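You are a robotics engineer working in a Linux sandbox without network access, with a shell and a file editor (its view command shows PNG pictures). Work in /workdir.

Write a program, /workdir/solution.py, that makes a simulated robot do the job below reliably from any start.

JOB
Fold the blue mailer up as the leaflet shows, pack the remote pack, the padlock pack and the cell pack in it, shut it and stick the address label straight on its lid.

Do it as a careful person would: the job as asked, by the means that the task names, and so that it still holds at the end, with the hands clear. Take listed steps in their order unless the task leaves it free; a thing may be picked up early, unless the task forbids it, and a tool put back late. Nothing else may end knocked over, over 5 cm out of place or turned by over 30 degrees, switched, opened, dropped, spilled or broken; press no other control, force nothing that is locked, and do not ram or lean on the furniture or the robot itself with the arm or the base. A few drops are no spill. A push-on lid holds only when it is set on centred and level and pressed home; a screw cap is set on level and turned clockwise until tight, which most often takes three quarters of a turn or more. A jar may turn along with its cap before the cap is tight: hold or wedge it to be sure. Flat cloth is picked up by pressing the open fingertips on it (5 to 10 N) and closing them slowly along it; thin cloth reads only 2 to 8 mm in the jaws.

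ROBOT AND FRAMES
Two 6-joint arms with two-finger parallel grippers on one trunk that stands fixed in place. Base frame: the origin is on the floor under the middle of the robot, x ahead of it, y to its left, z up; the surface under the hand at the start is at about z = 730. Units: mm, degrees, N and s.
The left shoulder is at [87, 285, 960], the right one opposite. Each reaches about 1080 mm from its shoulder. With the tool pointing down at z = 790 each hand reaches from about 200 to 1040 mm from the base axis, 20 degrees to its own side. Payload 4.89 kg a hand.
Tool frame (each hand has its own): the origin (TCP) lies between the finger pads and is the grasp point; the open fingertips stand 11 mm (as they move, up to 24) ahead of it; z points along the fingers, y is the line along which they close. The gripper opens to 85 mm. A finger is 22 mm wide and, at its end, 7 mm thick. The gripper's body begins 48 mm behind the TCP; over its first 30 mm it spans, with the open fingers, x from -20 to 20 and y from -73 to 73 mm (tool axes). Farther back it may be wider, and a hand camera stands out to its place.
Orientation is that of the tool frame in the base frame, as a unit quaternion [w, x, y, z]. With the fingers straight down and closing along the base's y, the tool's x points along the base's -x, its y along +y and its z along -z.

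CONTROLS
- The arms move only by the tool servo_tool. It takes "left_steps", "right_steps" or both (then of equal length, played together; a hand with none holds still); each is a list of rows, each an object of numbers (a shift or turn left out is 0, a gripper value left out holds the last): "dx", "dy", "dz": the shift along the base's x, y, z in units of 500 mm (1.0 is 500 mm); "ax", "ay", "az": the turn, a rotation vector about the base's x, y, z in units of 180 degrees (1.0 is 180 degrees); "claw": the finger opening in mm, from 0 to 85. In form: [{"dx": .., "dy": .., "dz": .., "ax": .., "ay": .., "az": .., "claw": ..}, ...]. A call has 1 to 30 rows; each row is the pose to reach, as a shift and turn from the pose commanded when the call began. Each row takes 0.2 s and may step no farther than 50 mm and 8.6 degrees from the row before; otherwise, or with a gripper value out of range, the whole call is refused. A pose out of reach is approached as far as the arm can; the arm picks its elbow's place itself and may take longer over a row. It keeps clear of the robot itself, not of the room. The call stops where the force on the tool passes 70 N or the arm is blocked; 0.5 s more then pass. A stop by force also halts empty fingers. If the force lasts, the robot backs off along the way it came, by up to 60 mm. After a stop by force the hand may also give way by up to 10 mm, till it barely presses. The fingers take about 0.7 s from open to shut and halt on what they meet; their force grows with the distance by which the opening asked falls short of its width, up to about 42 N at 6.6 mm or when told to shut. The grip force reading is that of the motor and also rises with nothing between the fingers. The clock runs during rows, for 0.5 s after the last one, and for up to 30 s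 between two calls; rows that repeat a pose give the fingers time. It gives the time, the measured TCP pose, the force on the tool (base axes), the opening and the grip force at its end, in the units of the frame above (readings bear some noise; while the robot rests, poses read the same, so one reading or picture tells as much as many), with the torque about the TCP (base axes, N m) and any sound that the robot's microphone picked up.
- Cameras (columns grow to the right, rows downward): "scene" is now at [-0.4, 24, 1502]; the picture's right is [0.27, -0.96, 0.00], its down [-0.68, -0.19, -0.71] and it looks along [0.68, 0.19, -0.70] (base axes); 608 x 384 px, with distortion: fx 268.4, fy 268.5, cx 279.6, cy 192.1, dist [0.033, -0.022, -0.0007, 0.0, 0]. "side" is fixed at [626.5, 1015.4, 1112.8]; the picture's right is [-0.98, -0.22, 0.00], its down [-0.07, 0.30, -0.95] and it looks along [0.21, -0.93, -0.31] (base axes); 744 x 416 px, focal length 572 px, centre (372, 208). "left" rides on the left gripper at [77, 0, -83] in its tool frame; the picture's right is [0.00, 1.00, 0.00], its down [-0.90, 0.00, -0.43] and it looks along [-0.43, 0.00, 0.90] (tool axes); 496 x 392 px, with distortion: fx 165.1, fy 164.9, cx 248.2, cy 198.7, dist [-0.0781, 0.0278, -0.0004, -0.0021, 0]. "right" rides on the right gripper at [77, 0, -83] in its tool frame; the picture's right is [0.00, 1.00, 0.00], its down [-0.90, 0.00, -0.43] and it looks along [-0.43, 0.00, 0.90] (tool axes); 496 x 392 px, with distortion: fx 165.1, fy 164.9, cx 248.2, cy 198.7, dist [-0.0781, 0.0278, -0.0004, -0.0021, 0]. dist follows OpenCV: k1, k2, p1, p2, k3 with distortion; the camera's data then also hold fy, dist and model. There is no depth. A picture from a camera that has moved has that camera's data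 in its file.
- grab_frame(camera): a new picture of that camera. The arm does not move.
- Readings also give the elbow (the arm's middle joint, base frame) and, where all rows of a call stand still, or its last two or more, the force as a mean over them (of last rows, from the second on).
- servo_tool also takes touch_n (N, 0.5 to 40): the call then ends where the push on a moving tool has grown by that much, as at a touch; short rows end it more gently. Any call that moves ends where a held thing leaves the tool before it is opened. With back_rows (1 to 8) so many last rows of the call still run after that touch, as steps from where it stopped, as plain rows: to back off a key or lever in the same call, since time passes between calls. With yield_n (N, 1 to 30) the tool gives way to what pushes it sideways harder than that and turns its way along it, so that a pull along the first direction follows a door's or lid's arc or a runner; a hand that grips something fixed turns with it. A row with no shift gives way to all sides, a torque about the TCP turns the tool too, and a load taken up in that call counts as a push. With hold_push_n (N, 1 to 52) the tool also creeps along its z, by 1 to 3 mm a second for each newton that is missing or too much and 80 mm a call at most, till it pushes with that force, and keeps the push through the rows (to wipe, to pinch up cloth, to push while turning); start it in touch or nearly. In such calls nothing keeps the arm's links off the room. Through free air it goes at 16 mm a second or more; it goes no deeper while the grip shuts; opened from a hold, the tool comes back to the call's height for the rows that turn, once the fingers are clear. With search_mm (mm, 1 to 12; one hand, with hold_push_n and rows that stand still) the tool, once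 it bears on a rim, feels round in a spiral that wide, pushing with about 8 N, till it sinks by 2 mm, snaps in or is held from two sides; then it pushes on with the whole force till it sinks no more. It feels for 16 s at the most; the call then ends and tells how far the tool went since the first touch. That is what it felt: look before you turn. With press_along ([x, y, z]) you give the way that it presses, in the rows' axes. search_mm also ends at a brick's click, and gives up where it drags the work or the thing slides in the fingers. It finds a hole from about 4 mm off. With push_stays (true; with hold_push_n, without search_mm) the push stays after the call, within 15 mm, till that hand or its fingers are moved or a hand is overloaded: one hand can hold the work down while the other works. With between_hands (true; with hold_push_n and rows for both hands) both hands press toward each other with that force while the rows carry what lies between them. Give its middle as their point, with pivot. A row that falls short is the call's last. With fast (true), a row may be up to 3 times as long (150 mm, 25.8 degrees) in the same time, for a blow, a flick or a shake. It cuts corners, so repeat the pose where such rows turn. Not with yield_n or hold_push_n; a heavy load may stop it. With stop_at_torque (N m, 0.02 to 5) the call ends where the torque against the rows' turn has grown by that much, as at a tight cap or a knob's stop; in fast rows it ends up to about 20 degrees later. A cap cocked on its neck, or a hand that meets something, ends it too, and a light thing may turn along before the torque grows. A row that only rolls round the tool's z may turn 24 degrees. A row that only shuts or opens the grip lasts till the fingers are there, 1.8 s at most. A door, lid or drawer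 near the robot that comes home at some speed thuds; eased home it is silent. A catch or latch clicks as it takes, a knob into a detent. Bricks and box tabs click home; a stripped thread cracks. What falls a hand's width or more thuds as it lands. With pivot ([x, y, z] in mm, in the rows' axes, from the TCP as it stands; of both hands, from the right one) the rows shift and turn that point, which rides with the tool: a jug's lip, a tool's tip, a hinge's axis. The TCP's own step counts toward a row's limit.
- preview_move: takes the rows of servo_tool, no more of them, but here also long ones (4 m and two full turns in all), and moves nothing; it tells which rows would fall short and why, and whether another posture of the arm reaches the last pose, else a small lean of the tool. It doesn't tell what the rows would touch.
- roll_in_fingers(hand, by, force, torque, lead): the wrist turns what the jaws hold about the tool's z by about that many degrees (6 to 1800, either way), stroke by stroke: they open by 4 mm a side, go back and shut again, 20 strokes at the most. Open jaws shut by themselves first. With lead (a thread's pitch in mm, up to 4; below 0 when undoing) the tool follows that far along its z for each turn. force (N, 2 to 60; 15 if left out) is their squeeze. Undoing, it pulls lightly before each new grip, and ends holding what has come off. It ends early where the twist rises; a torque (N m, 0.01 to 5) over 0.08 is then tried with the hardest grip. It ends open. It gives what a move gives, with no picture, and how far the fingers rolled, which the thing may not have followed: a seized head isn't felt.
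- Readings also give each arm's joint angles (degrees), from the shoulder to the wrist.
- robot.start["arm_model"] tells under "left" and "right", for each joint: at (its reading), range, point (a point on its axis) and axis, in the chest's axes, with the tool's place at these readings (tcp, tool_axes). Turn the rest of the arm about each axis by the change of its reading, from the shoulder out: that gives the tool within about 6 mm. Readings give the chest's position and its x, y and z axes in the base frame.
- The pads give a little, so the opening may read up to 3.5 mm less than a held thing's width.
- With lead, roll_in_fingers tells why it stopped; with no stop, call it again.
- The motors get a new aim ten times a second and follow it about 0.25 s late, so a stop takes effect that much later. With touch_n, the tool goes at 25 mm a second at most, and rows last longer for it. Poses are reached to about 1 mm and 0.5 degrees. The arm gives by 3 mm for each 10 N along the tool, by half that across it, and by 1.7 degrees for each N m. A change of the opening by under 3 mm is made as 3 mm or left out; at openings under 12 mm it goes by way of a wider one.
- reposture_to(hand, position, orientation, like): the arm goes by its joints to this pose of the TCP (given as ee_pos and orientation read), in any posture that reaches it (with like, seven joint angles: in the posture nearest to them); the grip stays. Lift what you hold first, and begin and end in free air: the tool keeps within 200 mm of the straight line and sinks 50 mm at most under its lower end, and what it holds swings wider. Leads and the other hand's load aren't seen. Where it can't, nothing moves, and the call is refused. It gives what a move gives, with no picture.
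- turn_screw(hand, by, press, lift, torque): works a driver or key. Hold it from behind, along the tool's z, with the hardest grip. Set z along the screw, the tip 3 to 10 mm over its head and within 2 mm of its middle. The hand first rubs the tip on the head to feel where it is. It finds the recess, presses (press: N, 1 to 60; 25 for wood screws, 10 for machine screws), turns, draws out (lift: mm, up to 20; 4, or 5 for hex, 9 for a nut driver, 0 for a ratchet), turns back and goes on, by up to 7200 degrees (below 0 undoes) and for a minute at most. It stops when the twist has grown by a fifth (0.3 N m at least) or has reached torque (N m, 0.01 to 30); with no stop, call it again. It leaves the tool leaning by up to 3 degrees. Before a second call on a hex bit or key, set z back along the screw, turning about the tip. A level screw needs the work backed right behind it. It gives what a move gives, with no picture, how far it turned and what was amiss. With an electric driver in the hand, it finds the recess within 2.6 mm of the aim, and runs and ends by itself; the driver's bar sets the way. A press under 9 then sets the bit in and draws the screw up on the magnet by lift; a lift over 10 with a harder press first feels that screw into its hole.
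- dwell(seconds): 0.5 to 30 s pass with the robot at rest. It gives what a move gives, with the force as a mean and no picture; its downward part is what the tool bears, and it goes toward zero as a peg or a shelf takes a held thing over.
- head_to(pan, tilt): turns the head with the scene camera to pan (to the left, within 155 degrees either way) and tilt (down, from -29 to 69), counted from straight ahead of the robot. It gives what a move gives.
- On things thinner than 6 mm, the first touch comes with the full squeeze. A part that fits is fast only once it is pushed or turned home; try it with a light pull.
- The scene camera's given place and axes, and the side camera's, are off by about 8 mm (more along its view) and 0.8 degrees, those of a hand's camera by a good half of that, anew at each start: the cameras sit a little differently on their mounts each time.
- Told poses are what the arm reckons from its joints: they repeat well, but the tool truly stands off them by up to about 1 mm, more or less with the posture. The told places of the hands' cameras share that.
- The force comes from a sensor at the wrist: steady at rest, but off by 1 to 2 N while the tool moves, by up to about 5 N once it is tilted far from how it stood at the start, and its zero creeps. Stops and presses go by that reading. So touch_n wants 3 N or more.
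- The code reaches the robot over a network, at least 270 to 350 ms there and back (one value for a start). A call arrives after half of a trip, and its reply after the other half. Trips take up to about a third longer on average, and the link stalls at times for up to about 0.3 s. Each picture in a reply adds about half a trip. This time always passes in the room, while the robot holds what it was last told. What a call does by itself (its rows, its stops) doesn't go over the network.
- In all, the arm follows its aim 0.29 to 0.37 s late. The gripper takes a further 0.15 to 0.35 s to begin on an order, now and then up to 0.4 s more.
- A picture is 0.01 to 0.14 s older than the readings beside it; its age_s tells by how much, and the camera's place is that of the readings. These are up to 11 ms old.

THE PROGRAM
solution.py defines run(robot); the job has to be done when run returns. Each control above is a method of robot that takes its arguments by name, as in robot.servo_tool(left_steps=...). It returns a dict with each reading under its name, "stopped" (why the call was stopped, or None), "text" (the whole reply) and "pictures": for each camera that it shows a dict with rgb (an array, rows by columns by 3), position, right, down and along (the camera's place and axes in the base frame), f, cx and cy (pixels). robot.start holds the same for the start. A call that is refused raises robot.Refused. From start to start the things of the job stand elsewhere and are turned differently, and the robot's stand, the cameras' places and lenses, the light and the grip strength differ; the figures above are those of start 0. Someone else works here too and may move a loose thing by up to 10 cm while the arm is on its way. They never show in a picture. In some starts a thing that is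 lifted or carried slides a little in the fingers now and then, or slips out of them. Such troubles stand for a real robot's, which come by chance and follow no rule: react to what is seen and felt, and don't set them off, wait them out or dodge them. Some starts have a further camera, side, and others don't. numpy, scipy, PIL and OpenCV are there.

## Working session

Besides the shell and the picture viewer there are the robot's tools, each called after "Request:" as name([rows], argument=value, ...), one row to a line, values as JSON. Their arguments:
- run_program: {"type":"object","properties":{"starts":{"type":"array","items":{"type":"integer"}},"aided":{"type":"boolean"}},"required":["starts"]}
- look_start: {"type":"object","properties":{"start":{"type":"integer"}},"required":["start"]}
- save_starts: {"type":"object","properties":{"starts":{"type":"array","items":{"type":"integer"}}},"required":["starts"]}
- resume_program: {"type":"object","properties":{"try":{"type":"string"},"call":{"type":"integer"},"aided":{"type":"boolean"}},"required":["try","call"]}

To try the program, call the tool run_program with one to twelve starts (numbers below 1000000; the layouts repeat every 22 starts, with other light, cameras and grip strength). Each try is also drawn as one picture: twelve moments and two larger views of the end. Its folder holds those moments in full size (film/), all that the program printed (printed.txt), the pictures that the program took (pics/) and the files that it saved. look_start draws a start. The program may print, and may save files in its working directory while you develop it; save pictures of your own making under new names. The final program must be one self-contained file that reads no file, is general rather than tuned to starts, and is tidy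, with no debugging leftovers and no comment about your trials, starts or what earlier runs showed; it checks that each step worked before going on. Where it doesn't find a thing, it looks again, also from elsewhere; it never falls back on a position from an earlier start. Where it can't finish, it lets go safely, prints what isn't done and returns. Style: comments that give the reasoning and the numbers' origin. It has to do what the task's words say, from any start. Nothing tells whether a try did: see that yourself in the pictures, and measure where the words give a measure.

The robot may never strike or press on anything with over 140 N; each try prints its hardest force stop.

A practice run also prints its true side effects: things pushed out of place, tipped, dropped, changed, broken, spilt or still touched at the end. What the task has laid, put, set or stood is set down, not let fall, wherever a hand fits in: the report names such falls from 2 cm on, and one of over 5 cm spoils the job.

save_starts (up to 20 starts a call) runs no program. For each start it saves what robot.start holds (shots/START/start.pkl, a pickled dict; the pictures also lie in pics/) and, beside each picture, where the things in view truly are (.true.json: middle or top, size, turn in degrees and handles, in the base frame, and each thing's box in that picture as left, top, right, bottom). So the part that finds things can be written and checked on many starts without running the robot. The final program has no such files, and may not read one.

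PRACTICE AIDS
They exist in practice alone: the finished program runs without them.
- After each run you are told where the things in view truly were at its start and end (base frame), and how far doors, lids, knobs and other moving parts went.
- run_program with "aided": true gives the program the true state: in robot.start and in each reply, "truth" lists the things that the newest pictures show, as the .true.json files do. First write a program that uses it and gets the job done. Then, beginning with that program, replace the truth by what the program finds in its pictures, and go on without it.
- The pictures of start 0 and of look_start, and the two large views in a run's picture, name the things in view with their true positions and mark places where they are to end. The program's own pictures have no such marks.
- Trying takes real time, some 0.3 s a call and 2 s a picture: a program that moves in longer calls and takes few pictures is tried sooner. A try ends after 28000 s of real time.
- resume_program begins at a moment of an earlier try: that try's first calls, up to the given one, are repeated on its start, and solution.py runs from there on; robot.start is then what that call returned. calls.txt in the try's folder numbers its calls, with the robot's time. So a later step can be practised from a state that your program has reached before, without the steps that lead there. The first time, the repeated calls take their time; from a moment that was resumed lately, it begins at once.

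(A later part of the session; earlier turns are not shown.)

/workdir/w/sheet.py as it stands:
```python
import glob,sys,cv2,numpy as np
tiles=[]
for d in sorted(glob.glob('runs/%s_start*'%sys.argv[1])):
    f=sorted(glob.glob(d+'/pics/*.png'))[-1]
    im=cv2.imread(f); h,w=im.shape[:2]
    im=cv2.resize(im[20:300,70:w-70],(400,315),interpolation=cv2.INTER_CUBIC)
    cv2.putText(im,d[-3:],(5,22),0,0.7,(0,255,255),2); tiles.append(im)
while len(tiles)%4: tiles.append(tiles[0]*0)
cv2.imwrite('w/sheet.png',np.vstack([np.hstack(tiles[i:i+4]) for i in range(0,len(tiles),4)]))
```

```bash
cd /workdir && cmp solution.py w/final_v9.py && echo same && python3 -m py_compile solution.py && wc solution.py && python3 w/sheet.py 093 && ls -la w/sheet.png && grep -nE "open\(|truth|pickle|imwrite|imread|np\.load|np\.save" solution.py | head
```

```text
same
  1971  13282 103164 solution.py
-rw-r--r-- 1 agent agent 1970993 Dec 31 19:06 w/sheet.png
```

View /workdir/w/sheet.png

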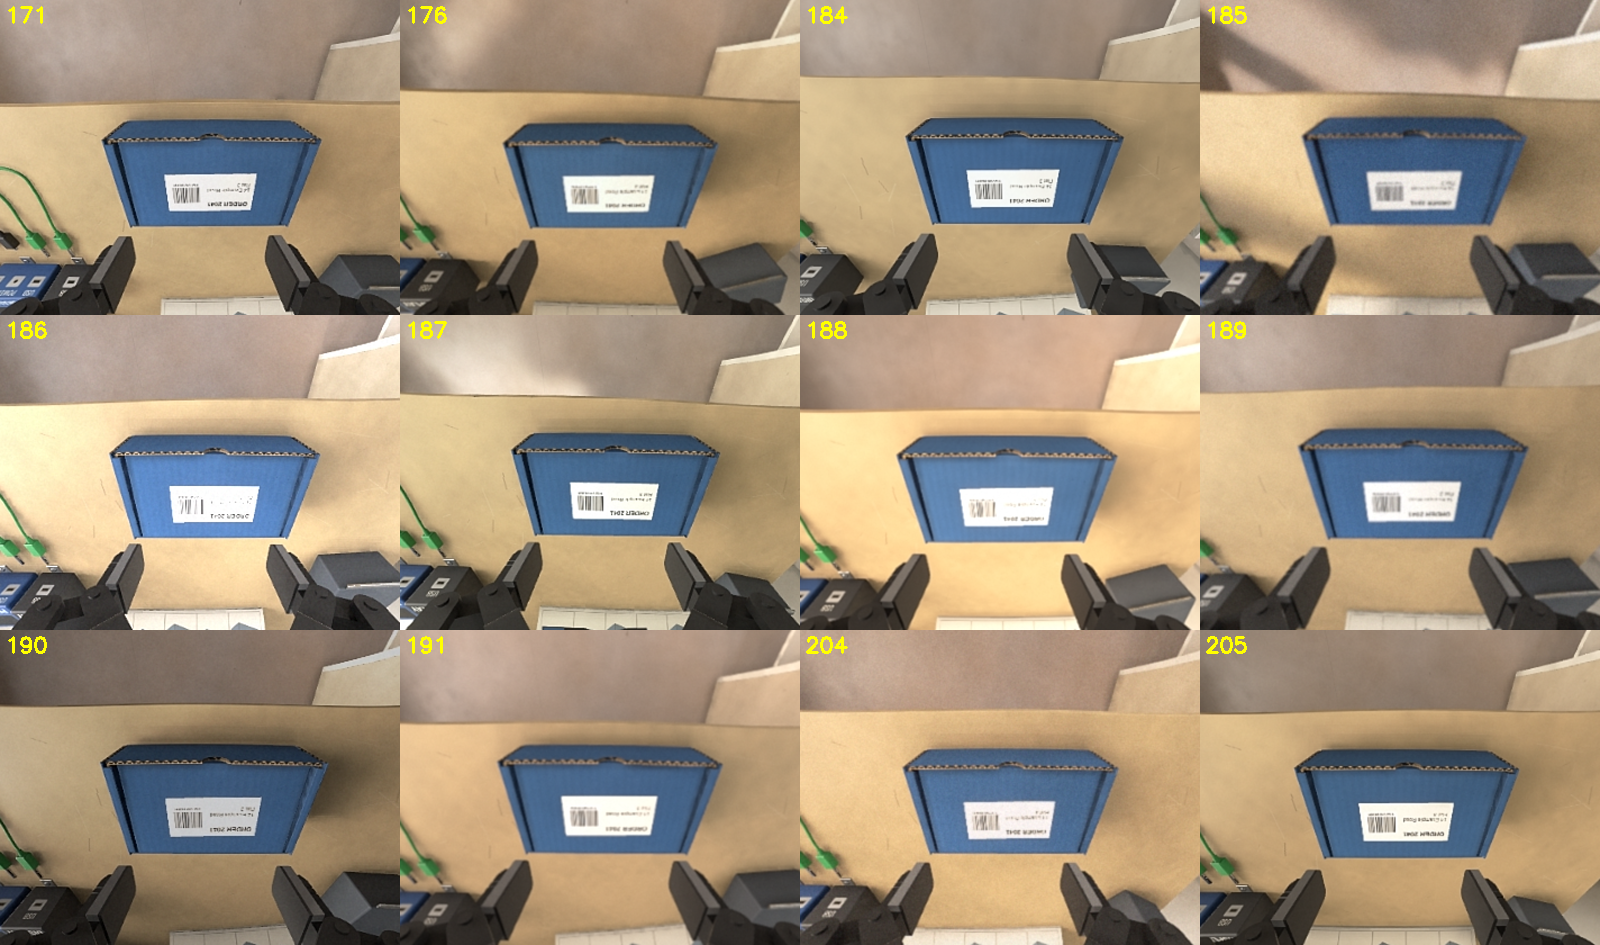

